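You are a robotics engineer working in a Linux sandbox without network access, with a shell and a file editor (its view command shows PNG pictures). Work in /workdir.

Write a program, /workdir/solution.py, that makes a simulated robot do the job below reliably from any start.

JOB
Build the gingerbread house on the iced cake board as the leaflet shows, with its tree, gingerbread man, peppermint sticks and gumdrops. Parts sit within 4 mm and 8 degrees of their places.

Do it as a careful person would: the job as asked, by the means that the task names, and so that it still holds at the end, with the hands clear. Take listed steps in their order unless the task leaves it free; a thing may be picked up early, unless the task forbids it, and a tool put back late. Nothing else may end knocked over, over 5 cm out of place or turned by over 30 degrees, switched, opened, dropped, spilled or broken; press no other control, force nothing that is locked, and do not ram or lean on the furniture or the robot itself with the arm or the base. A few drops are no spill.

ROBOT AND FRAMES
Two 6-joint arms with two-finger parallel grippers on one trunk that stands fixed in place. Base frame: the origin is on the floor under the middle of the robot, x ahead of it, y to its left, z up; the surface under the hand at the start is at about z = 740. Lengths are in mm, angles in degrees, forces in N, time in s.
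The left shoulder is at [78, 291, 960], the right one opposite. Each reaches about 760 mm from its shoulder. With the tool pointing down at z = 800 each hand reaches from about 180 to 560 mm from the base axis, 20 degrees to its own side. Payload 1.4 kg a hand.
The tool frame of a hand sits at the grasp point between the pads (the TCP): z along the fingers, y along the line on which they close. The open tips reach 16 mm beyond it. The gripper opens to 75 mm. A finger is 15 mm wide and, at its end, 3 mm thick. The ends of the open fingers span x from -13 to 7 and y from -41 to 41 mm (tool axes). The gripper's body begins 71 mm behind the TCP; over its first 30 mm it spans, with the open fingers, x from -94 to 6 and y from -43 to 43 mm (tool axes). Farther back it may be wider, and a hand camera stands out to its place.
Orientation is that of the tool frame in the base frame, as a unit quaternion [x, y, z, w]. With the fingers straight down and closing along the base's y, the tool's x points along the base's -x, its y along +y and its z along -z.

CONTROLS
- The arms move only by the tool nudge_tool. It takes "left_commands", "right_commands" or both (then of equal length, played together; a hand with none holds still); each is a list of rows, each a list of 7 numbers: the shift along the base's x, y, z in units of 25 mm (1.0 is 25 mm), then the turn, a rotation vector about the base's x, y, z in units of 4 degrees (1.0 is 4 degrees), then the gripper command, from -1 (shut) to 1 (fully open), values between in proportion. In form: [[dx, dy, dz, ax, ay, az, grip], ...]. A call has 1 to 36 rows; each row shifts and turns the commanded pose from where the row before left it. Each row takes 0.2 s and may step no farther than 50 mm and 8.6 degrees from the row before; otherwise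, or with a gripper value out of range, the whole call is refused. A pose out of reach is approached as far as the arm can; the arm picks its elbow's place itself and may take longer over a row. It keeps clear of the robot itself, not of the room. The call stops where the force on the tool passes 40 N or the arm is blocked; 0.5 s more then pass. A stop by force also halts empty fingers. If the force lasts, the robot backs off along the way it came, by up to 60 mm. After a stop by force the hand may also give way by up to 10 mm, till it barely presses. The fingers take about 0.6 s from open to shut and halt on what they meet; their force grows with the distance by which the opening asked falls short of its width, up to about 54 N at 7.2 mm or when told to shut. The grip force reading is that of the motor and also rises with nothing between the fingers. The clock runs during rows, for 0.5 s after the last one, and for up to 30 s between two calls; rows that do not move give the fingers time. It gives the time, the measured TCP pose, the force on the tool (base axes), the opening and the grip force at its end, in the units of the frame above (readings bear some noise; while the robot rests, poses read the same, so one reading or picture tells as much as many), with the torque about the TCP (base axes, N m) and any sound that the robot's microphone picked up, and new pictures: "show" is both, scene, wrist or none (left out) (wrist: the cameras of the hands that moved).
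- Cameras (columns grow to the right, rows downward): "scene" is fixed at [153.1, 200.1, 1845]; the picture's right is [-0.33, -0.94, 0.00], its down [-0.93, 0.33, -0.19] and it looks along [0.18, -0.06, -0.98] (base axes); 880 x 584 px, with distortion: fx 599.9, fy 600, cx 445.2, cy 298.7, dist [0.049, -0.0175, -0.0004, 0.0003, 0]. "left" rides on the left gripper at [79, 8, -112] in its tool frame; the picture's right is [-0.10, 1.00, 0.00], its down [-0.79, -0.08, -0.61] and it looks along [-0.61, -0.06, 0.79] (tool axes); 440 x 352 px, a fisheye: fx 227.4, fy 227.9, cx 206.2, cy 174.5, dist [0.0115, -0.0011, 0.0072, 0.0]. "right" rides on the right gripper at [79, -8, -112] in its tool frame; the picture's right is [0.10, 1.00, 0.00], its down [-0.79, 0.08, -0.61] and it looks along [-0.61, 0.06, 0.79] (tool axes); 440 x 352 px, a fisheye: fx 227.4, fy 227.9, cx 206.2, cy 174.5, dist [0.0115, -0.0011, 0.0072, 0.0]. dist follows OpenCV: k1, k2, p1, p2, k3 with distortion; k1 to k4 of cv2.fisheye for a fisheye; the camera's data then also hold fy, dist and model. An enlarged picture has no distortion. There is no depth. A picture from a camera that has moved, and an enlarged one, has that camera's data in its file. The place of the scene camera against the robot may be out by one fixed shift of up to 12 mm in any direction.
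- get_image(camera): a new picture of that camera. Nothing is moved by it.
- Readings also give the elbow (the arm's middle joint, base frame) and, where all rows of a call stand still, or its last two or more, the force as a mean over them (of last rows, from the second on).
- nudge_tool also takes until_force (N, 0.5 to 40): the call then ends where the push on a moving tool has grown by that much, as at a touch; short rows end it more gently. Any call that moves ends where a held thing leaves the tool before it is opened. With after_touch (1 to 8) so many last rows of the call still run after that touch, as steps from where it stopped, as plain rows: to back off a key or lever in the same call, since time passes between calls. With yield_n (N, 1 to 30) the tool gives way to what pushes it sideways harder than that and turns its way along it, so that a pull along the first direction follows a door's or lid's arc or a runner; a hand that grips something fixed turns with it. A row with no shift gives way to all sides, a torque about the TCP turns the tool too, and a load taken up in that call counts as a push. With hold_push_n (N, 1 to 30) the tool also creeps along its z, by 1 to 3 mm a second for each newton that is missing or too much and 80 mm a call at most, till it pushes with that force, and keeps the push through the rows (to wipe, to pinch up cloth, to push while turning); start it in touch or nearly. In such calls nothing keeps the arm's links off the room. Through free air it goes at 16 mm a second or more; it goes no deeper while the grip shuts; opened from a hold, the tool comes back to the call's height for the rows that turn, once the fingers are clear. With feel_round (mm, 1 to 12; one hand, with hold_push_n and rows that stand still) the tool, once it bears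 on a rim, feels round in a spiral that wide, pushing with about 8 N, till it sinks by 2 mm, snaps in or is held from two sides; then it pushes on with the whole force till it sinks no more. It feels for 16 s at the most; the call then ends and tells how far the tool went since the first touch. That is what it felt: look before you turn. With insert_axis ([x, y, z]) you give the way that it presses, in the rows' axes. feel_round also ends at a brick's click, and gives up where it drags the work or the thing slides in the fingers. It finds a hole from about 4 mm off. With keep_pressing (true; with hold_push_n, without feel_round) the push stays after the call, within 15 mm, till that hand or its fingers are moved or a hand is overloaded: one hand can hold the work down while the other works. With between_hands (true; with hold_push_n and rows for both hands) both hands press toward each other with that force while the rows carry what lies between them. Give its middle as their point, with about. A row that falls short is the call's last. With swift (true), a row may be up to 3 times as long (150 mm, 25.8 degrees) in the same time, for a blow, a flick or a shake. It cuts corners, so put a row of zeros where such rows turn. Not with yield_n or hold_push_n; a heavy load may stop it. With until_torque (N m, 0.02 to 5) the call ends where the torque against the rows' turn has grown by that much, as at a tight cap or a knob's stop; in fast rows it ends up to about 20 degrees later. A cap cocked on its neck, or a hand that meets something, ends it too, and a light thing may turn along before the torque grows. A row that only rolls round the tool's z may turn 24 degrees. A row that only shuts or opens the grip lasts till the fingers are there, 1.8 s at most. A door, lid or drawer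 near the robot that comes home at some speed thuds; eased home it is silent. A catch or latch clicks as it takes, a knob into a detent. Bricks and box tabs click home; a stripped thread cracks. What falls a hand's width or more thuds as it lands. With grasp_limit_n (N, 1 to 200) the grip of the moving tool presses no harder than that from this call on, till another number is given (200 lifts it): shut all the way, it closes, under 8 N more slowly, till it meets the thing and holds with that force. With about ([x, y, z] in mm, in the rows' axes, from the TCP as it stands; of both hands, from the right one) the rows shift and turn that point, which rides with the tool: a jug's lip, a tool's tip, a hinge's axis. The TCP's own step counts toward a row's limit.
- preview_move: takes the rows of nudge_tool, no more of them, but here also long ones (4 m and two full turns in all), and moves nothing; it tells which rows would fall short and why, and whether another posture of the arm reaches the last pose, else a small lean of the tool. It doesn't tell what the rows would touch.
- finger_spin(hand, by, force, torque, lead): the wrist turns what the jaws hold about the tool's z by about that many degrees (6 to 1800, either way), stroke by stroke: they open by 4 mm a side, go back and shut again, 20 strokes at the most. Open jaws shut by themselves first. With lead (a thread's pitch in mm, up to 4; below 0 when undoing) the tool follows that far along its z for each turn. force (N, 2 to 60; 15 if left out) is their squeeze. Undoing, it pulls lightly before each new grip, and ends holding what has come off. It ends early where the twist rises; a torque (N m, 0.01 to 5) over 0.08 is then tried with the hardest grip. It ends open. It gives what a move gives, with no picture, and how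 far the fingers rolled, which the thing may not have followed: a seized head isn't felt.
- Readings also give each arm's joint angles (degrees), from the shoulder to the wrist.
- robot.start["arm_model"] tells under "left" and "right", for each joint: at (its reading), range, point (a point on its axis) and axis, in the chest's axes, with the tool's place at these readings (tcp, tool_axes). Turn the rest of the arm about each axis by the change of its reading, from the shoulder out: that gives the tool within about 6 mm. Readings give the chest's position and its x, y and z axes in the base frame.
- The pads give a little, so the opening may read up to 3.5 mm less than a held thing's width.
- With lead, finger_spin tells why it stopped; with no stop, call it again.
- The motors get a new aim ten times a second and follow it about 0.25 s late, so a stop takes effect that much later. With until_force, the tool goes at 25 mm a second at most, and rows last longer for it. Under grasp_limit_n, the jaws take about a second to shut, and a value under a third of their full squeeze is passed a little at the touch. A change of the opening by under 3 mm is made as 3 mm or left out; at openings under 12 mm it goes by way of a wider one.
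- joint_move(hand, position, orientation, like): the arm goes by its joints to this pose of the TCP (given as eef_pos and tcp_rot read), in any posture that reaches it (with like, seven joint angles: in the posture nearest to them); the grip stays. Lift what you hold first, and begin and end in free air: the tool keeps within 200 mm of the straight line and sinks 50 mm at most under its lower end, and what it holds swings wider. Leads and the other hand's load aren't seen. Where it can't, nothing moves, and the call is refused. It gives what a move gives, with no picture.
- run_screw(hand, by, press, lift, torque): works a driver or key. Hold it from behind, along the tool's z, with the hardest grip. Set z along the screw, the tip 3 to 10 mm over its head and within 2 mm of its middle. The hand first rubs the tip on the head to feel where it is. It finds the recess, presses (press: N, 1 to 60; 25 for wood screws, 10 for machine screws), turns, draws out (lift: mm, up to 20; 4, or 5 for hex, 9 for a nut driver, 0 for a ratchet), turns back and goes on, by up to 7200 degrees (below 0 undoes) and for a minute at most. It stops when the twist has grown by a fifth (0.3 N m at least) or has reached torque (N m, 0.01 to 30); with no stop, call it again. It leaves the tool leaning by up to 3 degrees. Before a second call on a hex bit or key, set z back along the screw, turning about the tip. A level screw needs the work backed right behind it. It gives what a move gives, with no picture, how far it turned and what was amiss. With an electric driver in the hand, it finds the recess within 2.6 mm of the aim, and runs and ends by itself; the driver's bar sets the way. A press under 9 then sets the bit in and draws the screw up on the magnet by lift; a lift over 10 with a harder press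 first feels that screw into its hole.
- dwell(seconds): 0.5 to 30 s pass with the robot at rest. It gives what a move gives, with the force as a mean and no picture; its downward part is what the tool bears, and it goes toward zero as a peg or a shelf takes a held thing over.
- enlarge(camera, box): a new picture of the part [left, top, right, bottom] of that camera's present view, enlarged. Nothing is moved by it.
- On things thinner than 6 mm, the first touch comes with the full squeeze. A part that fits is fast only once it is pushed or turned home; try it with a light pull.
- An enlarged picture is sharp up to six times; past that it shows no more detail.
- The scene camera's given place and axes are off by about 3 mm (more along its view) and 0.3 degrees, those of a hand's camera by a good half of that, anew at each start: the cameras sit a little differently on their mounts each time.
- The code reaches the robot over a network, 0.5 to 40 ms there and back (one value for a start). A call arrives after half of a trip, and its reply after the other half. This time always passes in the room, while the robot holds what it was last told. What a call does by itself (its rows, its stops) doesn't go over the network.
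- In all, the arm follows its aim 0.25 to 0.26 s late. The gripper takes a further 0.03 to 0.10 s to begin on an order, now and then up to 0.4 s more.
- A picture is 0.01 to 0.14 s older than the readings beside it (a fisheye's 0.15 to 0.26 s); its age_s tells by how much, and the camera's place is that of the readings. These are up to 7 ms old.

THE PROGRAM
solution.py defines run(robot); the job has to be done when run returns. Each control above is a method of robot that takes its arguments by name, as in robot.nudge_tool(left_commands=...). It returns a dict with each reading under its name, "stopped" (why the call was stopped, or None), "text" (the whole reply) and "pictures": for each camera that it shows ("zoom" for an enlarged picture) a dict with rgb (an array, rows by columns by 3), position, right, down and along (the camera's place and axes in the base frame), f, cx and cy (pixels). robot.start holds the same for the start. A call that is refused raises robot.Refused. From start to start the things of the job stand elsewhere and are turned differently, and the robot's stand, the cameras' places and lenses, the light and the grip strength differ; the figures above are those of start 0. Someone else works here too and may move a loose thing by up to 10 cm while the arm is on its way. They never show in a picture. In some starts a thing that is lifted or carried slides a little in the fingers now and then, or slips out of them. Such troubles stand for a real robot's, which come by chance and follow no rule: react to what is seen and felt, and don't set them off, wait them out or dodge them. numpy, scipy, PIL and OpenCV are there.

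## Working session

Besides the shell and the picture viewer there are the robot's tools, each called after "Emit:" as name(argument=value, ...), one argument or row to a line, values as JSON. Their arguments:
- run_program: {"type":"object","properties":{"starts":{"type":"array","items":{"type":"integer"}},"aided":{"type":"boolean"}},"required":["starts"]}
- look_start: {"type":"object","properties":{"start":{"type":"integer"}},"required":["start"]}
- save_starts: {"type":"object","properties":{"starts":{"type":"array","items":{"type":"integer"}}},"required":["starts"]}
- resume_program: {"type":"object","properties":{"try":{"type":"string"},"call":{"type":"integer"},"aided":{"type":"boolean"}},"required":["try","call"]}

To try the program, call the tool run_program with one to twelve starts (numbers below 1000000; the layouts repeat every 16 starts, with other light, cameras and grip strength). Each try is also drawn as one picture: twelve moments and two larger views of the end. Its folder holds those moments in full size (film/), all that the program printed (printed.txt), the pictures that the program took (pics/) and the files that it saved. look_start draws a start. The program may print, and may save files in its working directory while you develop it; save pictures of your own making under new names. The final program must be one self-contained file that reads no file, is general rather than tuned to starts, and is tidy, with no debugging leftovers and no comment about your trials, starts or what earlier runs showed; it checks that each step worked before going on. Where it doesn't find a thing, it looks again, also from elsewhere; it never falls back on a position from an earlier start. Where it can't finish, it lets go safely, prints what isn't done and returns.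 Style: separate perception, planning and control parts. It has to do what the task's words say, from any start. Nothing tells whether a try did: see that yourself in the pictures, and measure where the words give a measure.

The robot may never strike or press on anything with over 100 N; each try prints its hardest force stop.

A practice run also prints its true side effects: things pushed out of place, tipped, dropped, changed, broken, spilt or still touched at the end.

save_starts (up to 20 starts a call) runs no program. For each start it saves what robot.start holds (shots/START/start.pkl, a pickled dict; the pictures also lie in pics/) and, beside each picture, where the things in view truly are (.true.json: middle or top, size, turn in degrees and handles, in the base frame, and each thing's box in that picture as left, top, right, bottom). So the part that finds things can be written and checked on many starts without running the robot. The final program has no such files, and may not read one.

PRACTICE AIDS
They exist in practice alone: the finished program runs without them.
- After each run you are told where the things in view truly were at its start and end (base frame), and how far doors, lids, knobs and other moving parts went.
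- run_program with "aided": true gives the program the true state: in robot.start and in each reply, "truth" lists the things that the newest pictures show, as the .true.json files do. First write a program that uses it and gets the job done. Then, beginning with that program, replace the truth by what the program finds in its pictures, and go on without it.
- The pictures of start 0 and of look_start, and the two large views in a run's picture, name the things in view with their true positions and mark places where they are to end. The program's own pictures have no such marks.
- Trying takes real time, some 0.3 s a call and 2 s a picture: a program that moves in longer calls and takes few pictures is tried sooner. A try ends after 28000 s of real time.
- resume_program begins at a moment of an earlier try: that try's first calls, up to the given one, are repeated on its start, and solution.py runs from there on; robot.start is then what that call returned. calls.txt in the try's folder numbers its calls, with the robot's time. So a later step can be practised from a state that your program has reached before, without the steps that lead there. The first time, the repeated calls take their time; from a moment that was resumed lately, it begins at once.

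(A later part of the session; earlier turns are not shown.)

```bash
cd /workdir/dev; cat src/m_job.py src/k_moves.py
```

```text
from l_handle import *

# ======================================================================================
# The job: step by step, with other tries where a step fails
# ======================================================================================


def back_off(scene, arm):
    """Lifts a hand straight up, as far as it readily goes."""
    postures = np.array(arm.line(shift(z=60) @ arm.tool.world))
    reached = np.cumprod(within_limits(arm, postures, 0.2)) > 0
    if reached.any():
        arm.follow((postures[reached], CAREFUL_PACE))


def free_hand(scene, transfer):
    """After a failed try: the part goes back to where it was taken from, and the hand is opened and lifted."""
    arm, part = transfer.arm, transfer.part
    if holds(arm, transfer):
        set_down(scene, transfer.back)
        return
    arm.relax()
    arm.grip(max(transfer.grasp.width + transfer.margin, arm.gap))
    back_off(scene, arm)
    if arm.held:
        let_go(scene, arm, scene.ground)
        part.local = shift(*part.position[:2], TABLE_Z)
        if part.name not in STANDING:
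            raise Trouble(f"the {part.name} has fallen")
        search(scene, part)


def attempt(scene, transfer, action):
    """Tells whether the action worked; if not, it leaves things ready for another try."""
    try:
        action()
        return True
    except Trouble as trouble:
        log("TROUBLE", type(trouble).__name__, trouble)
        free_hand(scene, transfer)
        if isinstance(trouble, Lost):
            search(scene, trouble.thing)
        else:
            scene.failed.add((transfer.part, transfer.arm, transfer.grasp))
        return False


def bring_board_near(scene, groups):
    for _ in range(3):
        transfer = plan_board_shift(scene, groups)
        if not transfer or attempt(scene, transfer, lambda: draw_board(scene, transfer)):
            return


def build(scene, steps):
    """Does one of the steps, and gives it."""
    for least in (0.5, 0.5, 0.5, 0.45, 0.4, 0.35, 0.3):
        plan = plan_group(scene, steps)
        if not plan:
            raise Trouble(f"the {steps[0].name} is out of reach")
        transfer = plan[0]
        log("PLAN", transfer.part.name, transfer.arm.hand, round(transfer.cost, 1), transfer.lean, transfer.margin, transfer.grasp.local[:3, 2:].T, "RELAY" * (transfer.last is not transfer))
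        if attempt(scene, transfer, lambda: (pick(scene, transfer, least), set_down(scene, transfer))) and transfer.step in steps:
            return transfer.step
    raise Trouble(f"the {steps[0].name} does not stay in its place")


def run(robot):
    scene, groups, undone = Scene([Arm(robot, hand) for hand in ("left", "right")]), leaflet(), []
    survey(scene)
    groups = leaflet()  # DEV
    if not scene.places:  # DEV
        bring_board_near(scene, groups)
    for steps in groups:
        try:
            while steps and not any(step.name in steps[0].bases for step in undone):
                steps.remove(build(scene, steps))
        except Trouble as trouble:
            log("GIVEN UP", trouble)
            if any(arm.held for arm in scene.arms):
                raise
        undone += steps
    for arm in scene.arms:
        travel(scene, arm, PARKED)
    log("DONE", [step.name for step in undone], true_all(scene))
    print("Not done:", [step.name for step in undone])
from j_plan import *

# ======================================================================================
# Control: travelling, looking and surveying the table
# ======================================================================================

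SURVEY = np.radians([(-22, -21, 108, 83, 90, 0), (-14, -4, 80, 83, 90, 0), (-5, -25, 100, 83, 90, 0),
                     (16, -4, 80, 83, 90, 0), (22, -21, 108, 83, 90, 0), (45, -25, 100, 83, 90, 0)])
SURVEY_BOXES = (45, 0, 225, 180), (195, 0, 375, 180)
PARKED = TUCKED + np.radians([-25, 0, 0, 0, 0, 0])
ROUTE_MARGINS = 22, 12, 6, 0
SEARCH_HEIGHT, SEARCH_REACH = 880.0, 130.0
FINGERS_BOX = (96, 0, 316, 180)
HAND_SPREAD = np.repeat((2.5, 0.6), 3)
LOOSE = ("wide rack", "narrow rack", "roof", "roof", "chimney", "stick holder", "red gumdrop", "green gumdrop",
         "yellow gumdrop")


def go_by_route(scene, arm, posture, heading, margins):
    """Brings an arm to rest at a posture, with the first of the margins that leaves a way; tells whether it got there."""
    space, gap = Space(scene, arm), max(arm.gap, arm.opening)
    if space.apart(posture[None], gap)[0] < 12:
        return False
    routes = (space.route(arm.posture, arm.run_up(posture, heading), gap, load_of(arm), margin) for margin in margins)
    stops = next((stops for stops in routes if stops is not None), None)
    if stops is None:
        return False
    arm.set_bias(arm.offsets)
    try:
        arm.settle(posture, heading, stops)
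    except FellShort:
        return False
    return True


def travel(scene, arm, posture, heading=-Z):
    """Brings an arm to rest at a posture, round everything; the other arm makes way if it has to."""
    other = scene.other(arm)
    if go_by_route(scene, arm, posture, heading, ROUTE_MARGINS[:2]):
        return
    if not other.held and np.abs(other.posture - PARKED).max() > 0.2:
        go_by_route(scene, other, PARKED, -Z, ROUTE_MARGINS)
    if not go_by_route(scene, arm, posture, heading, ROUTE_MARGINS):
        raise Trouble(f"there is no way for the {arm.hand} arm")


def travel_to_any(scene, arm, postures):
    """Goes to the first of the postures to which there is an easy way; tells whether there was one."""
    return any(np.abs(posture - arm.posture).max() < 1e-6 or go_by_route(scene, arm, posture, -Z, ROUTE_MARGINS[:1])
               for posture in postures)


def sweep(scene, arm):
    """Enlarged pictures of an arm's side of the table, and whole ones of its middle, each with the posture read."""
    tiles, wide = [], []
    for posture in SURVEY:
        travel(scene, arm, posture)
        tiles += [(arm.read, arm.picture(box)) for box in SURVEY_BOXES]
        if posture[0] > np.radians(10):
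            wide.append((arm.read, arm.picture()))
    return tiles, wide


def snapshots_of(scene, arm, shots):
    """The pictures of a sweep, placed by the joint offsets as they are known now."""
    now, snapshots = arm.tool.local, []
    for read, view in shots:
        arm.tool.local = arm.linkage.tool(read + arm.offsets)
        snapshots.append(Snapshot(view, scene.tints.get(arm, 0), [scene.mount, arm.tool, *arm.fingers]))
    arm.tool.local = now
    return snapshots


def sight_board(scene, arm, view):
    """Corrects the tool's pose by a picture of the board, without trusting it much; tells whether that worked."""
    board, tool = scene.board, arm.tool.local
    fit = Fit([view], [board], arm.parts, {arm.tool: (15, 15, 15, 4, 4, 4)}, (24, 18, 12, 9, 7, 5, 3))
    if fit.support([board])[1] < 0.72:
        known, arm.tool.local = board.local, tool
        scene.seek(board, [scene.snapshot(arm, view)], known[:2, 3] + [(-80, -80), (80, 80)], (15, 4))
        arm.tool.local = known @ inverse(board.local) @ scene.seen_from @ inverse(arm.camera.local)
        board.local = known
        fit = Fit([view], [board], arm.parts, {arm.tool: (15, 15, 15, 4, 4, 4)}, (9, 5, 3))
    log("board", arm.hand, fit.support([board]), gap_between(tool, arm.tool.local))
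    return fit.support([board])[1] > 0.72 and fit.support([board])[0] > 100


def calibrate(scene):
    """Each hand looks at the board from many postures; the same pictures tell where its camera sits."""
    calibration, placed = Calibration(scene.arms, scene.board), []
    for arm in scene.arms:
        travel(scene, scene.other(arm), PARKED)
        postures, _ = viewpoints(arm, scene.board.position, (240, 300, 360, 410), range(45, 90, 10), range(-40, 41, 20))
        views = []
        for posture in spread_out(postures[Space(scene, arm).clearance(postures, arm.gap) > 35], 8):
            if travel_to_any(scene, arm, [posture]):
                view = arm.picture(FINGERS_BOX)
                if sight_board(scene, arm, view):
                    views.append(view)
                    placed.append(view.fixed(scene.board))
                    calibration.add(arm)
                    calibration.solve()
        if len(views) < 4:
            raise Trouble(f"the {arm.hand} camera does not see the board")
        before = arm.camera.local  # DEV
        Fit(views, arm.fingers, arm.parts, {arm.camera: (1.5, 1.5, 1.5, 0.05, 0.05, 0.05)}, (10, 5, 3))
        log("hand-eye", pose_twist(inverse(before) @ arm.camera.local)[:3], "miss", calibration.solve(), np.degrees(arm.offsets))
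    calibration.solve()
    scene.place_mount(placed)


def search(scene, thing):
    """Looks for a thing on the table: round where it was thought to be, from several sides, and then everywhere."""
    last, known = thing.local, [b for b in scene.things if thing not in b.chain()]
    spots = [np.array(spot) for spot in product((230, 420, 600), range(-440, 561, 200))]
    spots = [last[:2, 3]] * 3 + sorted(filter(scene.on_table, spots), key=lambda spot: np.linalg.norm(spot - last[:2, 3]))
    snapshots = []
    for spot in spots:
        area = np.clip(spot + [(-SEARCH_REACH,), (SEARCH_REACH,)], *WORK_AREA)
        cells = np.array([(x, y, TABLE_Z + 10) for x in np.linspace(*area[:, 0], 9) for y in np.linspace(*area[:, 1], 9)])
        unseen = 0.3 ** sum((s.sample(cells[None])[1][0] for s in snapshots), np.zeros(len(cells)))
        thing.local = shift(z=-200) @ last
        for arm in sorted(scene.arms, key=lambda a: (bool(a.held), np.linalg.norm(a.linkage.base[:2] - spot))):
            if travel_to_any(scene, arm, watching_postures(scene, arm, cells, np.outer(unseen, Z), SEARCH_HEIGHT)):
                snapshots.append(scene.snapshot(arm, arm.close_up(cells), known))
                if scene.seek(thing, snapshots, area, (4, 1)) > LEAST_SHARE:
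                    return
                break
    thing.local = shift(z=-200) @ last
    raise Trouble(f"the {thing.name} is not to be found")


def survey(scene):
    """Finds the board, calibrates the arms on it, and finds all other things."""
    tiles, sightings = {}, []
    for arm in scene.arms:
        travel(scene, scene.other(arm), PARKED)
        tiles[arm], wide = sweep(scene, arm)
        scene.tints[arm] = table_tint(snapshots_of(scene, arm, tiles[arm]))
        for snapshot in snapshots_of(scene, arm, wide):
            share = scene.seek(scene.board, [snapshot], np.array([(230, -200), (680, 260)]), (15, 4), 3)
            sightings.append((share, scene.board.local))
    scene.board.local = max(sightings, key=lambda sighting: sighting[0])[1]
    calibrate(scene)
    snapshots = [s for arm in scene.arms for s in snapshots_of(scene, arm, tiles[arm])]
    scene.table = table_outline(snapshots)
    found, doubtful = scene.board, []
    for name in LOOSE:
        for snapshot in snapshots:
            snapshot.cover(scene.family(found))
        found = scene.add(name)
        if scene.seek(found, snapshots) < LEAST_SHARE:
            found.local = shift(z=-200) @ found.local
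            doubtful.append(found)
    for thing in doubtful:
        search(scene, thing)
    scene.unseen = []
    scene.note_far_edge()
```

```bash
cd /workdir/dev; cat src/a_geometry.py src/b_kit.py src/c_hand.py | cut -c1-200
```

```text
from contextlib import ExitStack, contextmanager
from copy import copy
from functools import lru_cache
from itertools import product

import cv2
import numpy as np
from scipy.optimize import least_squares, nnls
from scipy.spatial import ConvexHull, cKDTree
from scipy.spatial.transform import Rotation

# ======================================================================================
# Geometry: poses (4 x 4, mm) and meshes
# ======================================================================================

X, Y, Z = np.eye(3)


def unit(v):
    v = np.asarray(v, float)
    return v / np.maximum(np.linalg.norm(v, axis=-1, keepdims=True), 1e-12)


def rot_exp(w):
    return cv2.Rodrigues(np.asarray(w, float))[0]


def rot_log(R):
    return Rotation.from_matrix(R[:3, :3]).as_rotvec()


def pose(R=np.eye(3), p=(0, 0, 0)):
    T = np.eye(4)
    T[:3, :3], T[:3, 3] = R, p
    return T


def shift(x=0.0, y=0.0, z=0.0):
    return pose(p=(x, y, z))


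def turn(axis, degrees):
    return pose(rot_exp(axis * np.radians(degrees)))


def inverse(T):
    return pose(T[:3, :3].T, -T[:3, :3].T @ T[:3, 3])


def apply(T, points):
    return np.asarray(points, float) @ T[:3, :3].T + T[:3, 3]


def twist_pose(v):
    return pose(rot_exp(v[3:]), v[:3])


def pose_twist(T):
    return np.r_[T[:3, 3], rot_log(T)]


def blend(A, B, share):
    return A @ twist_pose(share * pose_twist(inverse(A) @ B))


def gap_between(A, B):
    """Distance (mm) and angle (degrees) between two poses."""
    return np.linalg.norm(A[:3, 3] - B[:3, 3]), np.degrees(np.linalg.norm(rot_log(inverse(A) @ B)))


def yaw_of(T):
    return np.degrees(np.arctan2(T[1, 0], T[0, 0]))


def triangulate(outline):
    """Ear clipping of a counter-clockwise outline; gives triples of indices."""
    def left_of(a, b, c):
        return (b[0] - a[0]) * (c[1] - a[1]) - (b[1] - a[1]) * (c[0] - a[0])

    rest, triples = list(range(len(outline))), []
    while len(rest) > 3:
        for k in range(len(rest)):
            ear = rest[k - 2], rest[k - 1], rest[k]
            a, b, c = (outline[i] for i in ear)
            inside = (min(left_of(a, b, outline[i]), left_of(b, c, outline[i]), left_of(c, a, outline[i])) > -1e-9
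                      for i in rest if i not in ear)
            if left_of(a, b, c) > 1e-9 and not any(inside):
                break
        triples.append(ear)
        rest.remove(ear[1])
    return triples + [tuple(rest)]


class Mesh:
    """Closed surfaces as outward triangles with a material each, and their convex edges."""

    def __init__(self, triangles, material, edges=None):
        self.triangles = np.asarray(triangles, float)
        self.material = np.broadcast_to(material, len(self.triangles))
        a, b, c = self.triangles.transpose(1, 0, 2)
        self.normals = unit(np.cross(b - a, c - a))
        self.ends, self.sides, self.edge_material = edges or self._convex_edges()

    def _convex_edges(self):
        normals = self.normals
        keys = [[tuple(p) for p in triangle] for triangle in np.round(self.triangles, 3) + 0.0]
        owner = {(k[j - 1], k[j]): i for i, k in enumerate(keys) for j in range(3)}
        found = [((a, b), (normals[i], normals[owner[b, a]]), self.material[i]) for (a, b), i in owner.items()
                 if a < b and (b, a) in owner and np.cross(normals[i], normals[owner[b, a]]) @ unit(np.subtract(b, a)) > 0.01]
        return tuple(np.array(column) for column in zip(*found))

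    def moved(self, T):
        return Mesh(apply(T, self.triangles), self.material,
                    (apply(T, self.ends), self.sides @ T[:3, :3].T, self.edge_material))

    def __add__(self, other):
        def both(name):
            return np.concatenate([getattr(self, name), getattr(other, name)])
        return Mesh(both("triangles"), both("material"), (both("ends"), both("sides"), both("edge_material")))


@lru_cache(maxsize=None)
def surface(mesh, spacing):
    """Points about so far apart on a mesh's faces, with the normal and the material at each."""
    points, faces = [], []
    for i, (a, b, c) in enumerate(mesh.triangles):
        n = int(max(np.linalg.norm(e) for e in (b - a, c - b, a - c)) / (0.7 * spacing)) + 1
        u, v = np.nonzero(np.add.outer(np.arange(n + 1), np.arange(n + 1)) <= n)
        points.append(a + np.outer(u, b - a) / n + np.outer(v, c - a) / n)
        faces.append(np.full(len(u), i))
    points, faces = np.concatenate(points), np.concatenate(faces)
    _, kept = np.unique(np.c_[np.round(points / spacing), np.round(mesh.normals[faces])], axis=0, return_index=True)
    return points[kept], mesh.normals[faces[kept]], mesh.material[faces[kept]]


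def joined(meshes):
    return sum(meshes[1:], meshes[0])


def prism(outline, low, high, material):
    """An outline in x and y, drawn out along z."""
    outline = np.asarray(outline, float)
    if cv2.contourArea(outline.astype(np.float32), oriented=True) < 0:
        outline = outline[::-1]
    under, over = (np.c_[outline, np.full(len(outline), z)] for z in (low, high))
    triangles = []
    for a, b, c in triangulate(outline):
        triangles += [over[[a, b, c]], under[[c, b, a]]]
    for i in range(len(outline)):
        triangles += [[under[i - 1], under[i], over[i]], [under[i - 1], over[i], over[i - 1]]]
    return Mesh(triangles, material)


def plate(outline, thickness, material):
    """An outline in x and z, drawn out evenly along y."""
    return prism(outline, -thickness / 2, thickness / 2, material).moved(turn(X, 90))


def block(low, high, material):
    corners = [(low[0], low[1]), (high[0], low[1]), (high[0], high[1]), (low[0], high[1])]
    return prism(corners, low[2], high[2], material)


def loft(levels, material):
    """A solid through rectangles (z, x0, x1, y0, y1), from the lowest up."""
    rings = [np.array([(x0, y0, z), (x1, y0, z), (x1, y1, z), (x0, y1, z)], float) for z, x0, x1, y0, y1 in levels]
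    quads = [rings[0][::-1], rings[-1]] + [np.array([a[i - 1], a[i], b[i], b[i - 1]])
                                           for a, b in zip(rings, rings[1:]) for i in range(4)]
    return Mesh([quad[half] for quad in quads for half in ([0, 1, 2], [0, 2, 3])], material)


def lathe(profile, material, sides=16):
    """A closed counter-clockwise profile of (radius, z), turned about z."""
    angles = np.arange(sides) * 2 * np.pi / sides
    rings = [np.c_[r * np.cos(angles), r * np.sin(angles), np.full(sides, z)] for r, z in profile]
    triangles = np.array([t for k in range(len(rings)) for i in range(sides) for t in (
        [rings[k - 1][i - 1], rings[k - 1][i], rings[k][i]], [rings[k - 1][i - 1], rings[k][i], rings[k][i - 1]])])
    area = np.linalg.norm(np.cross(triangles[:, 1] - triangles[:, 0], triangles[:, 2] - triangles[:, 0]), axis=1)
    return Mesh(triangles[area > 1e-6], material)


def mirrored(half):
    """A whole outline from its half with x >= 0."""
    return list(half) + [(-x, z) for x, z in half[::-1] if x > 1e-6]


def arc(x, z, radius, first, last, count):
    return [(x + radius * np.cos(a), z + radius * np.sin(a)) for a in np.radians(np.linspace(first, last, count))]
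from a_geometry import *

# ======================================================================================
# The kit: colours, shapes, and the places that the leaflet gives the parts
# ======================================================================================

TABLE, ICING, BLUE, BROWN, TEAL, RED, GREEN, YELLOW, ORANGE, WOOD, CANDY, SNOW, HAND, PIPING, UNSURE = range(15)
# Colours as ln(red / green) and ln(green / blue), less those of the table; only the hand and piping count by brightness.
CHROMA = np.array([(0, 0, 0), (-0.03, -0.08, 0), (-0.24, -0.27, 0), (0.40, 0.29, 0), (-0.38, -0.22, 0),
                   (0.93, -0.06, 0), (-0.66, 0.5, 0), (0.13, 0.88, 0), (0.66, 0.76, 0), (0.12, 0.12, 0),
                   (0.25, -0.13, 0), (-0.03, -0.08, 0), (-0.07, -0.16, -1.1), (0.1, 0, 0.7), (0, 0, 0)])
TRACKED = ~np.isin(np.arange(len(CHROMA)), (TABLE, UNSURE))
DARK_LEVEL = 5.0
LEAST_STEP, LEAST_COARSE_STEP = 0.15, 0.07
EDGE_NOISE, FINEST_DETAIL, BLUR = 2.0, 0.3, 1.2
FISHEYE_RADIUS = 235

TABLE_Z = 740.0
BOARD_HALF, BOARD_THICKNESS = np.array([135.0, 105.0]), 10.0
COOKIE = 6.0

# Places on the board, from the middle of its top; the house's front faces -y.
HOUSE = np.array([-28.65, 22.35])
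WALL_SPACING, GABLE_SPACING = 86.7, 96.4
DOOR_PLACE, MAN_PLACE, TREE_PLACE = (-49.85, -49.15), (-101.15, -74.35), (90.15, 42.55)
SOCKETS = (-56.85, -89.45), (1.55, -89.45)
RINGS = {RED: (47.95, -74.35), GREEN: (81.15, -74.35), YELLOW: (114.35, -74.35)}
BEAD_HEIGHT = 8.5
GABLE_PEAK, GABLE_EAVES = np.array([0.0, 107.0]), np.array([57.0, 62.8])
TAB_HEIGHT, SLANT = 9.0, 5.0
ROOF_SLOTS = np.array([(0, -0.5, 0), (0, 0.5, 0)]) * GABLE_SPACING
SLANT_DROP = ROOF_SLOTS[1, 1] * np.sin(np.radians(SLANT))
RACK_SLOTS, RACK_FLOOR = (-78, -26, 26, 78), 8.0


def bead(x, y, length, yaw):
    section = mirrored([(3.5, 0), (3.5, 3.5), (2.05, 6.75), (0, BEAD_HEIGHT)])
    return plate(section, length, BLUE).moved(shift(x, y) @ turn(Z, yaw + 90))


def board_pieces():
    """The icing on the board, piece by piece, and last the board itself."""
    pair, beads = (-7, 7), []
    for x in HOUSE[0] + np.array([-0.5, 0.5]) * WALL_SPACING:
        beads += [(x + s, HOUSE[1], 80, 90) for s in pair] + [(x, HOUSE[1] + s, 9.9, 0) for s in (-66.5, 66.5)]
    x, y = DOOR_PLACE
    beads += [(x + s, y, 25.8, 90) for s in pair] + [(x, y - 19.1, 9.9, 0)]
    x, y = MAN_PLACE
    beads += [(x, y + s, 28, 0) for s in pair] + [(x + s, y, 9.9, 90) for s in (-21.1, 21.1)]
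    x, y = TREE_PLACE
    beads += [(x + a, y + s, 17, 0) for a in (-16.7, 16.7) for s in pair] + [(x + s, y, 9.9, 90) for s in (-31.2, 31.2)]
    socket = lathe([(12, 0), (10.1, 12.2), (7.4, 12.2), (5.5, 10), (5.5, 0)], BLUE)
    pieces = [bead(*b) for b in beads] + [socket.moved(shift(*place)) for place in SOCKETS]
    pieces += [lathe([(15.6, 0), (15, 3.5), (12.6, 3.5), (11.6, 0)], colour, 20).moved(shift(*place))
               for colour, place in RINGS.items()]
    corners = [p for (sx, sy), a in zip(((1, 1), (-1, 1), (-1, -1), (1, -1)), (0, 90, 180, 270))
               for p in arc(121 * sx, 91 * sy, 14, a, a + 90, 4)]
    return pieces + [prism(corners, -BOARD_THICKNESS, 0, ICING)]


def gable_half():
    down = unit(GABLE_EAVES - GABLE_PEAK)
    up = np.array([-down[1], down[0]])
    tab = [GABLE_PEAK + s * down + h * up for s, h in ((50.1, 0), (50.1, 6), (48.3, 10), (36.8, 10), (35, 6), (35, 0))]
    slot = [(37.8, 0), (39, 4), (39, 33.5), (47.6, 33.5), (47.6, 4), (48.8, 0)]
    return slot + [(57, 0), *map(tuple, [GABLE_EAVES, *tab, GABLE_PEAK])]


def dome(colour):
    return lathe([(0, 0), (10, 0), (9.3, 9.9), (7.5, 15.1), (4.8, 17.4), (0, 19)], colour)


def piping(line):
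    """A thin white line on a face that looks along z."""
    ends = np.stack([line[:-1], line[1:]], axis=1)
    return Mesh(np.zeros((0, 3, 3)), PIPING, (ends, np.tile(Z, (len(ends), 2, 1)), np.full(len(ends), PIPING)))


def roof():
    slots = [(x, 48.2 * end + y) for end in (1, -1) for x, y in ((0, 4.3), (9.2, 4.3), (9.2, -4.3), (0, -4.3))]
    scallops = [piping(np.c_[np.array(arc(0, 0, 1, -78, 78, 7)) * (6.4, 9.1) + (x, y), np.full(7, COOKIE + 0.7)])
                for x, y in product((13.5, 27.5), (-52.6, -34.4, 34.4, 52.6))]
    half = joined([prism([(0, -66), (41, -66), (41, 66), (0, 66), *slots], 0, COOKIE, BROWN), *scallops,
                   block((-39, 61.5, COOKIE), (39, 66.1, COOKIE + 2.5), UNSURE)])
    return half + half.moved(turn(Z, 180)) + dome(ORANGE).moved(shift(z=COOKIE))


def rack(half_width):
    rails = [block((3.6 - half_width, y + s - 3.5, RACK_FLOOR), (half_width - 3.6, y + s + 3.5, 17), TEAL)
             for y in RACK_SLOTS for s in (-7.4, 7.4)]
    return joined([block((-half_width, -95.9, 0), (half_width, 95.9, RACK_FLOOR), TEAL), *rails])


def make_shapes():
    """Every shape stands on its own z = 0; flat cookies lie in their x and z."""
    tree = [(26.6, 0), (26.6, 10.5), (30.7, 10.5), (16.6, 36.7), (23.6, 36.7), (12.6, 60.7), (17.6, 60.7), (9.3, 82)]
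    halves = {
        "wall": [(62, 0), (62, 62), (53.5, 62), (52.4, 59.5), (52.4, 30.5), (44, 30.5), (44, 59.5), (42.9, 62)],
        "window gable": gable_half(),
        "doorway gable": arc(0, 35.8, 15.7, 75, 0, 6) + [(15.7, 0)] + gable_half(),
        "door": [(14.9, 0)] + arc(0, 35.1, 14.9, 0, 90, 5),
        "man": [(0, 16), (1.2, 0), (17.3, 0), (10, 24.4), (10, 27.8)] + arc(17.3, 33.2, 5.4, -90, 90, 5)
        + arc(0, 49.5, 10.1, -50, 90, 6),
        "lower tree half": tree + [(5.5, 82), (4.2, 79.1), (4.2, 40.7)],
        "upper tree half": [(4.2, 42.4), (4.2, 2.9), (5.5, 0)] + tree}
    shapes = {name: plate(mirrored(half), COOKIE, BROWN) for name, half in halves.items()}
    shapes["roof"] = roof()
    shapes["chimney"] = plate(mirrored([(0, 11.8), (15.7, 0), (15.7, 43)]), 26.4, BROWN) \
        + block((-18, -15, 43), (18, 15, 47), SNOW)
    shapes["stick"] = lathe([(0, 0), (5, 0), (5, 62), (0, 62)], CANDY, 12)
    shapes["stick holder"] = block((-40, -20, 0), (40, 20, 16), WOOD)
    shapes.update({"red gumdrop": dome(RED), "green gumdrop": dome(GREEN), "yellow gumdrop": dome(YELLOW),
                   "wide rack": rack(69.8), "narrow rack": rack(35.7), "board": joined(board_pieces())})
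    return shapes


SHAPES = make_shapes()
COOKIES = ("wall", "window gable", "doorway gable", "door", "man", "lower tree half", "upper tree half")
GUMDROPS = ("red gumdrop", "green gumdrop", "yellow gumdrop")
ROUND = ("stick", *GUMDROPS)


class Step:
    """One part to set, with its equivalent poses on the board, or on another site.

    The catches are the heights at which it can be caught on the way down, each with the axis (0 for its x, 1 for its y)
    along which it has little play there. The bases are the parts that it fits into. It may be let go once it is seen
    no higher over its seat than the drop.
    """

    def __init__(self, name, place, catches=((BEAD_HEIGHT, 1),), bases=(), drop=2.5, site=None):
        self.name, self.catches, self.entry, self.bases, self.drop, self.site = name, catches, catches[0][0], bases, drop, site
        self.places = [place @ turn(Z, yaw) for yaw in range(0, 360, 20 if name in ROUND else 360 if name == "board" else 180)]


def leaflet():
    """The steps in their order; those of one group may be done in any order."""
    house, slope = shift(*HOUSE), np.degrees(np.arctan2(*((GABLE_EAVES - GABLE_PEAK) * (1, -1))[::-1]))
    ridge, gables = house @ shift(z=GABLE_PEAK[1]), ("window gable", "doorway gable")
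    return [[Step("wall", house @ shift(x=s * WALL_SPACING / 2) @ turn(Z, 90)) for s in (-1, 1)],
            [Step("door", shift(*DOOR_PLACE) @ turn(Z, 90))],
            *([Step(name, house @ shift(y=s * GABLE_SPACING / 2), ((62, 1), (30.5, 0)), ("wall",))]
              for name, s in zip(gables, (1, -1))),
            [Step("roof", ridge @ turn(Z, yaw) @ turn(Y, slope) @ shift(x=42.55), ((TAB_HEIGHT + SLANT_DROP, 1),), gables)
             for yaw in (0, 180)],
            [Step("lower tree half", shift(*TREE_PLACE))],
            [Step("chimney", ridge @ shift(z=COOKIE / np.cos(np.radians(slope)) - 11.8), ((9, 0),), ("roof",))],
            [Step("man", shift(*MAN_PLACE))],
            [Step("upper tree half", shift(*TREE_PLACE) @ turn(Z, 90), ((82, 1), (40.7, 0)), ("lower tree half",))],
            *([Step(name + " gumdrop", shift(*RINGS[colour]), ((3.5, 0),), drop=5.5)]
              for name, colour in (("yellow", YELLOW), ("green", GREEN), ("red", RED))),
            [Step("stick", shift(*place), ((12.2, 0),)) for place in SOCKETS]]
from b_kit import *

# ======================================================================================
# The hand's shape, in the tool frame
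# ======================================================================================

# A finger, level by level: z, its least x, its thickness. Its front is flat.
FINGER_LEVELS = [(-62, -92, 24.4), (-53, -92, 23.9), (-35, -39, 16.7), (-23, -31, 11.4), (-11, -23.4, 6.9),
                 (1, -15.5, 4.9), (11.3, -6.3, 3.0), (13.3, -4.3, 2.5)]
FINGER_FRONT, FINGER_REACH, WIDEST = 6.2, 16.0, 75.0
FINGERS = {side: loft([(z, x, FINGER_FRONT, min(0, side * t), max(0, side * t)) for z, x, t in FINGER_LEVELS], HAND)
           for side in (1, -1)}
PALM = block((-97, -43, -96), (6, 43, -62), UNSURE) + block((-73, -29, -200), (-15, 29, -96), UNSURE)


def ball_row(first, last, radius):
    count = int(np.linalg.norm(np.subtract(last, first)) / (1.1 * radius)) + 2
    return np.c_[np.linspace(first, last, count), np.full(count, radius)]


# Balls (x, y, z, radius) that fill the hand; those of a finger are counted from its pad.
FINGER_BALLS = np.vstack([ball_row((back + r, r, z), (7 - r, r, z), r) for z, back, r in (
    (14, -6, 2), (11, -8.5, 2), (7.5, -11.5, 2.2), (4, -14.5, 2.5), (0, -17.5, 2.8), (-5, -21, 3.2), (-11, -25, 3.8),
    (-18, -30, 5), (-27, -37, 7), (-39, -58, 9.5), (-54, -96, 13))])
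PALM_BALLS = np.vstack([*(ball_row((-80, y, -79), (-11, y, -79), 19) for y in (-26, 0, 26)),
                        ball_row((-46, 0, -115), (-44, 0, -175), 34), (-84, 0, -97, 19),
                        ball_row((-15, 0, -125), (66, 0, -125), 13), (83, 0, -122, 24)])


def hand_balls(gap):
    pad = FINGER_BALLS + (0, gap / 2, 0, 0)
    return np.vstack([pad, pad * (1, -1, 1, 1), PALM_BALLS])
```

```bash
cd /workdir/dev; cat src/g_arm.py src/h_scene.py
```

```text
from f_kinematics import *

# ======================================================================================
# Control: one arm with its hand and camera
# ======================================================================================

ROW_MM, ROW_DEGREES, MOST_ROWS = 25.0, 4.0, 36
TRAVEL_PACE, CAREFUL_PACE, FINE_PACE = 34.0, 12.0, 4.0
# Friction and play leave a joint short of its aim by the same amount only if it always comes from the same side.
USUAL_SIDES = np.array([1, 1, 1, -1, 1, 1])
LEAST_BEND = np.radians(9)
RUN_UP = np.radians([0.9, 0.6, 1.2, 1.2, 1.8, 5.0])
FRICTION, SLACK = np.radians([0.1, 0.4, 0.2, 0.55, 0.25, 0.2]), np.radians(0.15)
MOST_SAG = np.radians([1.5, 2.5, 4.0, 3.5, 2.5, 3.0])
CREEP_STEP, CREEP_GAIN, ARRIVED, CLOSE_ENOUGH = 3.0, 0.5, 0.6, 0.25
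# A joint that has to turn faster than this (per mm of the way) cannot be kept from turning back.
BRISK = np.radians(0.06)
# How far the tool may fall behind its aim before it counts as held up; the arm presses with about 0.8 N for each mm.
STALL, SOFT_STALL = 4.5, 2.5
# In a yielding move the arm keeps its elbow steady, and so follows a line more closely.
STEADILY = {"yield_n": 30}


class Trouble(Exception):
    """A step did not go as planned."""


class Stopped(Trouble):
    """The robot stopped a move: the hand has met something, or has lost what it held."""


class FellShort(Trouble):
    """The robot ended a move at a pose that it cannot or will not reach."""


def pose_in(reading, hand):
    return pose(Rotation.from_quat(reading[hand + "_tcp_rot"]).as_matrix(), reading[hand + "_eef_pos"])


def camera_pose(picture):
    axes = np.array([picture["right"], picture["down"], picture["along"]]).T
    return pose(Rotation.from_matrix(axes).as_matrix(), picture["position"])


class Arm:
    """One arm. Its true posture is the one read + bias; the one read is the one aimed at + sag - friction."""

    def __init__(self, robot, hand):
        self.robot, self.hand, self.linkage = robot, hand, Linkage(robot.start, hand)
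        picture = robot.start["pictures"][hand]
        self.aim = pose_in(robot.start, hand)
        self.tool = Body(hand + " hand", self.aim, PALM)
        self.camera = Body(hand + " camera", inverse(self.aim) @ camera_pose(picture), parent=self.tool)
        self.fingers = [Body("finger", np.eye(4), FINGERS[side], self.tool) for side in (1, -1)]
        self.links = [Body("link", np.eye(4), block((-36, -36, -30), (36, 36, length + 20), UNSURE))
                      for length in self.linkage.lengths[:2]]
        self.parts = [self.tool, *self.fingers, *self.links]
        self.lens = View(picture, self.camera)
        self.offsets, self.bias, self.sag, self.sides = np.zeros((4, 6))
        self.opening, self.held = WIDEST, None
        self._note(robot.start)
        self.wanted = self.read

    def _note(self, reading):
        joints = np.radians(np.array(reading[self.hand + "_joint angles"])[Linkage.JOINTS])
        self.read = self.linkage.nearest(pose_in(reading, self.hand), joints)
        self.gap, self.squeeze = reading[self.hand + "_finger_gap"], reading[self.hand + "_finger_force"]
        for side, finger in zip((1, -1), self.fingers):
            finger.local = shift(y=side * self.gap / 2)
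        self.set_bias(self.bias)

    def set_bias(self, bias):
        self.bias = bias
        joints, self.tool.local = self.linkage.frames(self.posture)
        for link, first, last in zip(self.links, joints, joints[1:]):
            along = unit(last - first)
            across = unit(np.cross(Z, along))
            link.local = pose(np.c_[across, np.cross(along, across), along], first)

    def adopt_tool_pose(self):
        """Takes the tool's pose, as pictures have corrected it, for the true one."""
        self.set_bias(self.linkage.nearest(self.tool.local, self.posture) - self.read)

    @property
    def posture(self):
        return self.read + self.bias

    @property
    def aimed(self):
        return self.linkage.nearest(self.aim, self.read)

    @property
    def limits(self):
        limits = self.linkage.limits + self.offsets[:, None]
        limits[2, 0] = self.linkage.crook + LEAST_BEND + max(self.offsets[2], 0)
        return limits

    def _timed(self, postures, pace):
        """Tool poses, one for each row, along the postures: about pace mm apart, closer at both ends."""
        fine = np.vstack([np.linspace(a, b, 16, endpoint=False) for a, b in zip(postures, postures[1:])] + [postures[-1:]])
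        T = self.linkage.tool(fine)
        turns = Rotation.from_matrix(T[1:, :3, :3] @ T[:-1, :3, :3].transpose(0, 2, 1)).magnitude()
        steps = np.maximum(np.linalg.norm(np.diff(T[:, :3, 3], axis=0), axis=1), 270 * turns)
        way = np.r_[0, np.cumsum(steps + 1e-9)]
        count = int(np.ceil(way[-1] / pace + min(way[-1] / pace, 2.0)))
        speed = np.minimum(np.minimum(np.arange(count) + 1, count - np.arange(count)), 3)
        marks = np.cumsum(speed) / speed.sum() * way[-1]
        return list(self.linkage.tool(np.stack([np.interp(marks, way, joint) for joint in fine.T], axis=1)))

    def _send(self, poses, **options):
        for first in range(0, len(poses), MOST_ROWS):
            line = [self.aim, *poses[first:first + MOST_ROWS]]
            rows = [[*((b[:3, 3] - a[:3, 3]) / ROW_MM).tolist(),
                     *(np.degrees(rot_log(b @ inverse(a))) / ROW_DEGREES).tolist(), 2 * self.opening / WIDEST - 1]
                    for a, b in zip(line, line[1:])]
            reply = self.robot.nudge_tool(**{self.hand + "_commands": rows}, **options)
            self._note(reply)
            self.aim = line[-1]
            if reply["stopped"] or "out of reach" in reply["text"]:
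                log("INTERRUPTED", self.hand, reply["stopped"], [l for l in reply["text"].split("\n") if "reach" in l])
                self.aim, self.wanted = self.linkage.tool(self.read), self.read
                raise Stopped(reply["stopped"]) if reply["stopped"] else FellShort(f"the {self.hand} arm does not reach")

    def _aims(self, postures):
        """The aims for true postures: each joint is led by its friction, in the way that it turns next."""
        aims = []
        for posture in np.array(postures) - self.bias:
            self.sides = np.clip(self.sides + (posture - self.wanted) / SLACK, -1, 1)
            aims += [q - self.sag + FRICTION * self.sides for q in (self.wanted, posture)]
            self.wanted = posture
        low, high = self.linkage.limits.T + np.radians([[0.4], [-0.4]])
        low[2] = self.linkage.crook + 0.75 * LEAST_BEND
        return np.clip(aims, low, high)

    def follow(self, *legs, **options):
        """Each leg is (true postures, pace); the arm pauses at the end of each."""
        poses, last = [], self.aimed
        for postures, pace in legs:
            aims = np.vstack([last, self._aims(postures)])
            poses += self._timed(aims, pace)
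            poses, last = poses + poses[-1:], aims[-1]
        self._send(poses, **options)

    def line(self, last):
        """True postures along the straight line to a tool pose."""
        postures = [self.wanted + self.bias]
        first = self.linkage.tool(postures[0])
        for share in np.linspace(0, 1, int(gap_between(first, last)[0] / 10) + 2)[1:]:
            postures.append(self.linkage.nearest(blend(first, last, share), postures[-1]))
        return postures[1:]

    def _onward(self, track, point, step, sides, gain):
        """Turns of the joints, none against its side, that move a point of the tool by a step and towards its track."""
        T, slopes = self.linkage.slopes(self.posture)
        miss = pose_twist(inverse(T @ shift(*point)) @ track @ shift(*point))
        miss[:3] *= max(1 - CLOSE_ENOUGH / (np.linalg.norm(miss[:3]) + 1e-9), 0)
        slopes[:3] += np.cross(slopes[3:].T, point).T
        weights = np.repeat((1, 45), 3)[:, None]
        forward = np.r_[step @ T[:3, :3], 0, 0, 0]
        plain = np.linalg.lstsq(weights * slopes, forward, rcond=None)[0]
        wish = weights[:, 0] * (forward + gain * miss * np.repeat((1, 0.5), 3))
        return sides * nnls(np.vstack([weights * slopes, 10 * np.eye(6)]) * sides, np.r_[wish, 10 * plain])[0]

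    def creep(self, first, last, point=(0, 0, 0), stall=STALL):
        """Goes along the line between two true tool poses in short steps, keeping a point of the tool on its track.

        No joint turns back on the way, so that friction and play stay taken up. Tells whether the point arrived; it has
        not if it fell behind by stall.
        """
        start, way = apply(first, point), apply(last, point) - apply(first, point)
        heading, length = unit(way), np.linalg.norm(way)

        def progress(read):
            return (apply(self.linkage.tool(read + self.bias), point) - start) @ heading

        if progress(self.wanted) < progress(self.read):
            self.wanted = self.read
        rates = self.posture - self.linkage.nearest(shift(*-heading) @ self.tool.world, self.posture)
        sides = np.where(np.where(np.abs(rates) > BRISK, rates, self.sides) < 0, -1, 1)
        while (done := progress(self.read)) < length - ARRIVED:
            behind, step = progress(self.wanted) - done, np.clip(length - done, 1.5, CREEP_STEP)
            if behind > stall:
                return False
            turns = self._onward(blend(first, last, done / length), point, step * heading, sides, CREEP_GAIN * (behind < 2))
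            aims = np.array([self.aimed, self._aims([self.wanted + self.bias + turns])[-1]])
            self._send(self._timed(aims, 1.5 * CAREFUL_PACE), **STEADILY)
            miss = apply(self.tool.world, point) - start - progress(self.read) * heading  # DEV
            log("      creep", progress(self.read), progress(self.wanted) - progress(self.read), miss, np.degrees(turns))
            if progress(self.read) - done > 0.7 * step:
                self._take_stock()
        return True

    def _take_stock(self):
        """Notes how far the joints hang off their aims, now that nothing holds the tool up."""
        self.sag, self.wanted = self.read - self.aimed + FRICTION * self.sides, self.read

    def run_up(self, posture, heading=-Z):
        """The posture from which to come to rest at this one, ready to move on along the heading."""
        T = self.linkage.tool(posture)
        rates = (self.linkage.nearest(shift(*(32 * heading)) @ T, posture) - posture) / 4
        sides = np.where(np.abs(rates) > np.radians(0.05), np.sign(rates), USUAL_SIDES)
        return posture - rates - RUN_UP * sides

    def settle(self, posture, heading=-Z, route=(), **options):
        """Comes to rest at a true posture in free air, by way of the route and a run-up."""
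        legs = [([*route, self.run_up(posture, heading)], TRAVEL_PACE), ([posture], 2 * FINE_PACE)]
        self.follow(*legs, **options)
        self._take_stock()
        if np.any(np.abs(self.sag) > MOST_SAG):
            log("RESYNC", self.hand, np.degrees(self.sag))
            self.aim, self.sag = self.linkage.tool(self.read + FRICTION * self.sides), np.zeros(6)

    def close_in(self, T, heading):
        """Comes to rest at a true tool pose nearby."""
        self.settle(self.linkage.nearest(T, self.posture), heading, **STEADILY)

    def relax(self):
        """Takes the aim back to where the tool is held up, so that it no longer presses."""
        self.wanted, self.sides = self.read, np.zeros(6)
        self._send(self._timed(np.array([self.aimed, self.read - self.sag]), CAREFUL_PACE), **STEADILY)

    def grip(self, opening, rows=3, **options):
        self.opening = float(opening)
        self._send([self.aim] * rows, **options)

    def picture(self, box=None):
        if box is None:
            return View(self.robot.get_image(camera=self.hand)["pictures"][self.hand], self.camera)
        return View(self.robot.enlarge(camera=self.hand, box=[int(v) for v in box])["pictures"]["zoom"], self.camera)

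    def close_up(self, points, margin=14, least=84):
        """An enlarged picture of the part of the view that holds these points of the world."""
        pixels = self.lens.pixels(apply(inverse(self.camera.world), points))
        pixels = pixels[np.isfinite(pixels[:, 0])]
        if not len(pixels):
            return self.picture()
        low, high = (np.clip(p, (50, 0), (370, 205)) for p in (pixels.min(axis=0) - margin, pixels.max(axis=0) + margin))
        half = np.clip((high - low) / 2, least / 2, 115)
        middle = np.clip((low + high) / 2, half, self.lens.size - half)
        return self.picture([*(middle - half), *(middle + half)])
from g_arm import *

# ======================================================================================
# Perception: the arms' joint offsets, and where the things of the job stand
# ======================================================================================

BOARD_TOP = TABLE_Z + BOARD_THICKNESS
MOUNT_LOW, MOUNT_HIGH = np.array([-80, -440, 794]), np.array([163, 440, 861])
PACKED = {"wide rack": zip(("wall", "wall", "doorway gable", "window gable"), (shift(0, y, RACK_FLOOR) for y in RACK_SLOTS)),
          "narrow rack": zip(("door", "man", "lower tree half", "upper tree half"), (shift(0, y, RACK_FLOOR) for y in RACK_SLOTS)),
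          "stick holder": [("stick", shift(x, 0, 4)) for x in (-20, 20)]}
PACKED = {name: list(parts) for name, parts in PACKED.items()}
# What stands on the table, with the turn (degrees) after which it looks the same, and the step to seek it by.
STANDING = {"board": (360, 4), "wide rack": (360, 6), "narrow rack": (360, 6), "roof": (180, 6), "chimney": (180, 15),
            "stick holder": (180, 10), "red gumdrop": (1, 1), "green gumdrop": (1, 1), "yellow gumdrop": (1, 1)}
STANDING_DOUBTS = {"wide rack": (0, 180), "narrow rack": (0, 180), "chimney": (0, 90)}
SURE_SHARE, LEAST_SHARE = 0.75, 0.5


def standing(mm, degrees):
    return mm, mm, 0.01, 0.002, 0.002, degrees


class Calibration:
    """Fits each arm's joint offsets, and the board's place, to where the hand cameras saw the board."""

    MIDDLE, NOISE = shift(-20, 0, 110), np.r_[0.7, 0.7, 0.7, np.radians([0.25, 0.25, 0.25])]

    def __init__(self, arms, board):
        self.arms, self.board, self.sightings = arms, board, []

    def add(self, arm):
        self.sightings.append((self.arms.index(arm), arm.read, inverse(self.board.world) @ arm.camera.world))

    def _misses(self, v):
        board = shift(v[12], v[13], BOARD_TOP) @ turn(Z, v[14])
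        found = [v[:12] / 4]
        for i, read, seen in self.sightings:
            arm = self.arms[i]
            reckoned = arm.linkage.tool(read + np.radians(v[6 * i:6 * i + 6])) @ self.MIDDLE
            found.append(pose_twist(inverse(reckoned) @ board @ seen @ inverse(arm.camera.local) @ self.MIDDLE) / self.NOISE)
        return np.concatenate(found)

    def solve(self):
        """Gives the typical miss, in units of the expected noise."""
        first = np.r_[np.degrees([a.offsets for a in self.arms]).ravel(), self.board.local[:2, 3], yaw_of(self.board.local)]
        result = least_squares(self._misses, first, loss="soft_l1", ftol=1e-4)
        self.board.local = shift(*result.x[12:14], BOARD_TOP) @ turn(Z, result.x[14])
        for arm, offsets in zip(self.arms, np.radians(result.x[:12]).reshape(2, 6)):
            arm.offsets = offsets
            arm.set_bias(offsets)
        return float(np.sqrt(np.mean(result.fun[12:] ** 2)))


class Scene:
    """The things of the job, as Bodies named for their shapes; what stands on a thing has it as its parent."""

    def __init__(self, arms):
        self.arms, self.things, self.tints, self.places, self.failed = arms, [], {}, {}, set()
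        self.board, self.ground = self.add("board"), Body("table", np.eye(4))
        self.mount = Body("mount", np.eye(4), block(MOUNT_LOW, MOUNT_HIGH, HAND))
        self.unseen = [Body("unseen", np.eye(4), block((170, -600, TABLE_Z), (700, 620, 860), UNSURE))]
        self.table, self.seen_from = [(0, 0, -1)], None
        self.far_edge = np.array([[0.0], [560.0], [20.0]])

    def add(self, name):
        thing = Body(name, np.eye(4), SHAPES[name])
        self.things += [thing, *(Body(part, T, SHAPES[part], thing) for part, T in PACKED.get(name, ()))]
        return thing

    def family(self, thing):
        return [b for b in self.things if thing in b.chain()]

    def named(self, name):
        return [b for b in self.things if b.name == name]

    def other(self, arm):
        return self.arms[1 - self.arms.index(arm)]

    def snapshot(self, arm, view, known=()):
        return Snapshot(view, self.tints.get(arm, 0), [*known, self.mount, *(b for a in self.arms for b in a.parts)])

    def near(self, point, reach=300):
        """The bodies that may hide something at a point, or show behind it."""
        close = [b for b in self.things if np.linalg.norm(b.world[:2, 3] - point[:2]) < reach]
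        return [*close, self.mount, *(b for arm in self.arms for b in arm.parts)]

    def on_table(self, point):
        return np.all([a * point[0] + b * point[1] + c < 0 for a, b, c in self.table], axis=0)

    def seek(self, thing, snapshots, area=WORK_AREA, spread=(2, 0.5), count=10):
        """Puts a thing where the snapshots show it best; gives the share of its outline that shows there."""
        family, (period, step) = self.family(thing), STANDING[thing.name]
        mesh = joined([b.mesh.moved(inverse(thing.world) @ b.world) for b in family])
        field = ColourField(snapshots, area, mesh)
        height, trials, last_yaw = BOARD_TOP if thing is self.board else TABLE_Z, [], yaw_of(thing.local)

        def allowed(x, y):
            """The leaflet's pictures, beyond the board and the racks, are not to be taken for small things."""
            corner = self.board.world[:2, 3] - (0, 100)
            return self.on_table((x, y)) & ((x < corner[0]) | (y < corner[1]) | thing.name.endswith(("board", "rack")))

        for score, T in field.candidates(height, np.arange(0, period, step), count, allowed):
            for yaw in STANDING_DOUBTS.get(thing.name, (0,)):
                thing.local = T @ turn(Z, yaw)
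                share, seen_from = self._verify(family, apply(thing.world, field.marks[0][1]), snapshots, spread)
                trials.append((share * score ** 0.25, share, thing.local, seen_from))
            if max(trial[1] for trial in trials) > SURE_SHARE:
                break
        log("seek", thing.name, [(round(t[1], 2), *np.round(t[2][:2, 3]).astype(int).tolist(), round(yaw_of(t[2]))) for t in trials])
        _, share, thing.local, self.seen_from = max(trials, key=lambda trial: trial[0])
        thing.local = thing.local @ turn(Z, period * round((last_yaw - yaw_of(thing.local)) / period))
        return share

    def _verify(self, family, points, snapshots, spread):
        """Fits a thing to the snapshots that show it largest; gives its support and the pose of their first camera."""
        def worth(s):
            size = s.view.f[0] / np.linalg.norm((s.view.camera.world - family[0].world)[:3, 3])
            return s.sample(points[None])[1].mean() ** 2 * np.sqrt(size)

        views = [s.view.fixed() for s in sorted(snapshots, key=worth, reverse=True)[:3] if worth(s) > 0.1]
        if not views:
            return 0.0, snapshots[0].view.camera.world
        free = {family[0]: standing(10, 10), **{v.camera: np.repeat(spread, 3) for v in views}}
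        others = [b for b in self.near(family[0].position) if b in self.things or b is self.mount]
        fit = Fit(views, family, others, free, (16, 12, 9, 7, 5, 3))
        return float(np.mean([fit.support([b])[1] for b in family])), views[0].camera.world

    def place_mount(self, views):
        """The plate that carries the arms overhangs the table; where its edge shows, its place is measured."""
        self.mount.mesh = block((MOUNT_HIGH[0] - 300, -380, MOUNT_LOW[2]), (MOUNT_HIGH[0], 380, MOUNT_HIGH[2]), HAND)
        fit = Fit(views, [self.mount], [], {self.mount: (5, 0.01, 0.01, 0.002, 0.002, 0.3)}, (20, 14, 9, 6))
        self.mount.mesh = block(MOUNT_LOW, MOUNT_HIGH, HAND)
        log("mount", fit.support([self.mount]), self.mount.local[0, 3], yaw_of(self.mount.local))

    def loose(self, name):
        return [b for b in self.named(name) if b not in self.places]

    @contextmanager
    def supposing(self, thing, parent, local):
        before = thing.parent, thing.local
        thing.parent, thing.local = parent, local
        try:
            yield
        finally:
            thing.parent, thing.local = before

    def backdrop(self, y, z):
        """How far ahead the room is free: the leaflet leans away behind the things, and other gear stands upright."""
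        y_marks, edge, lean = self.far_edge
        return np.interp(y, y_marks, edge) + np.clip(0.5 * (z - TABLE_Z), 0, np.interp(y, y_marks, lean))

    def note_far_edge(self):
        points = np.vstack([apply(b.world, surface(b.mesh, 4.0)[0]) for b in self.things])
        y = np.arange(-700, 701, 20.0)
        beside = np.maximum(np.abs(points[:, 1] - y[:, None]) - 100, 0)
        edge = np.maximum(np.max(points[:, 0] - 0.5 * beside, axis=1) + 30, 495)
        self.far_edge = y, edge, np.clip(y - self.board.world[1, 3] + 40, 30, 110)
```

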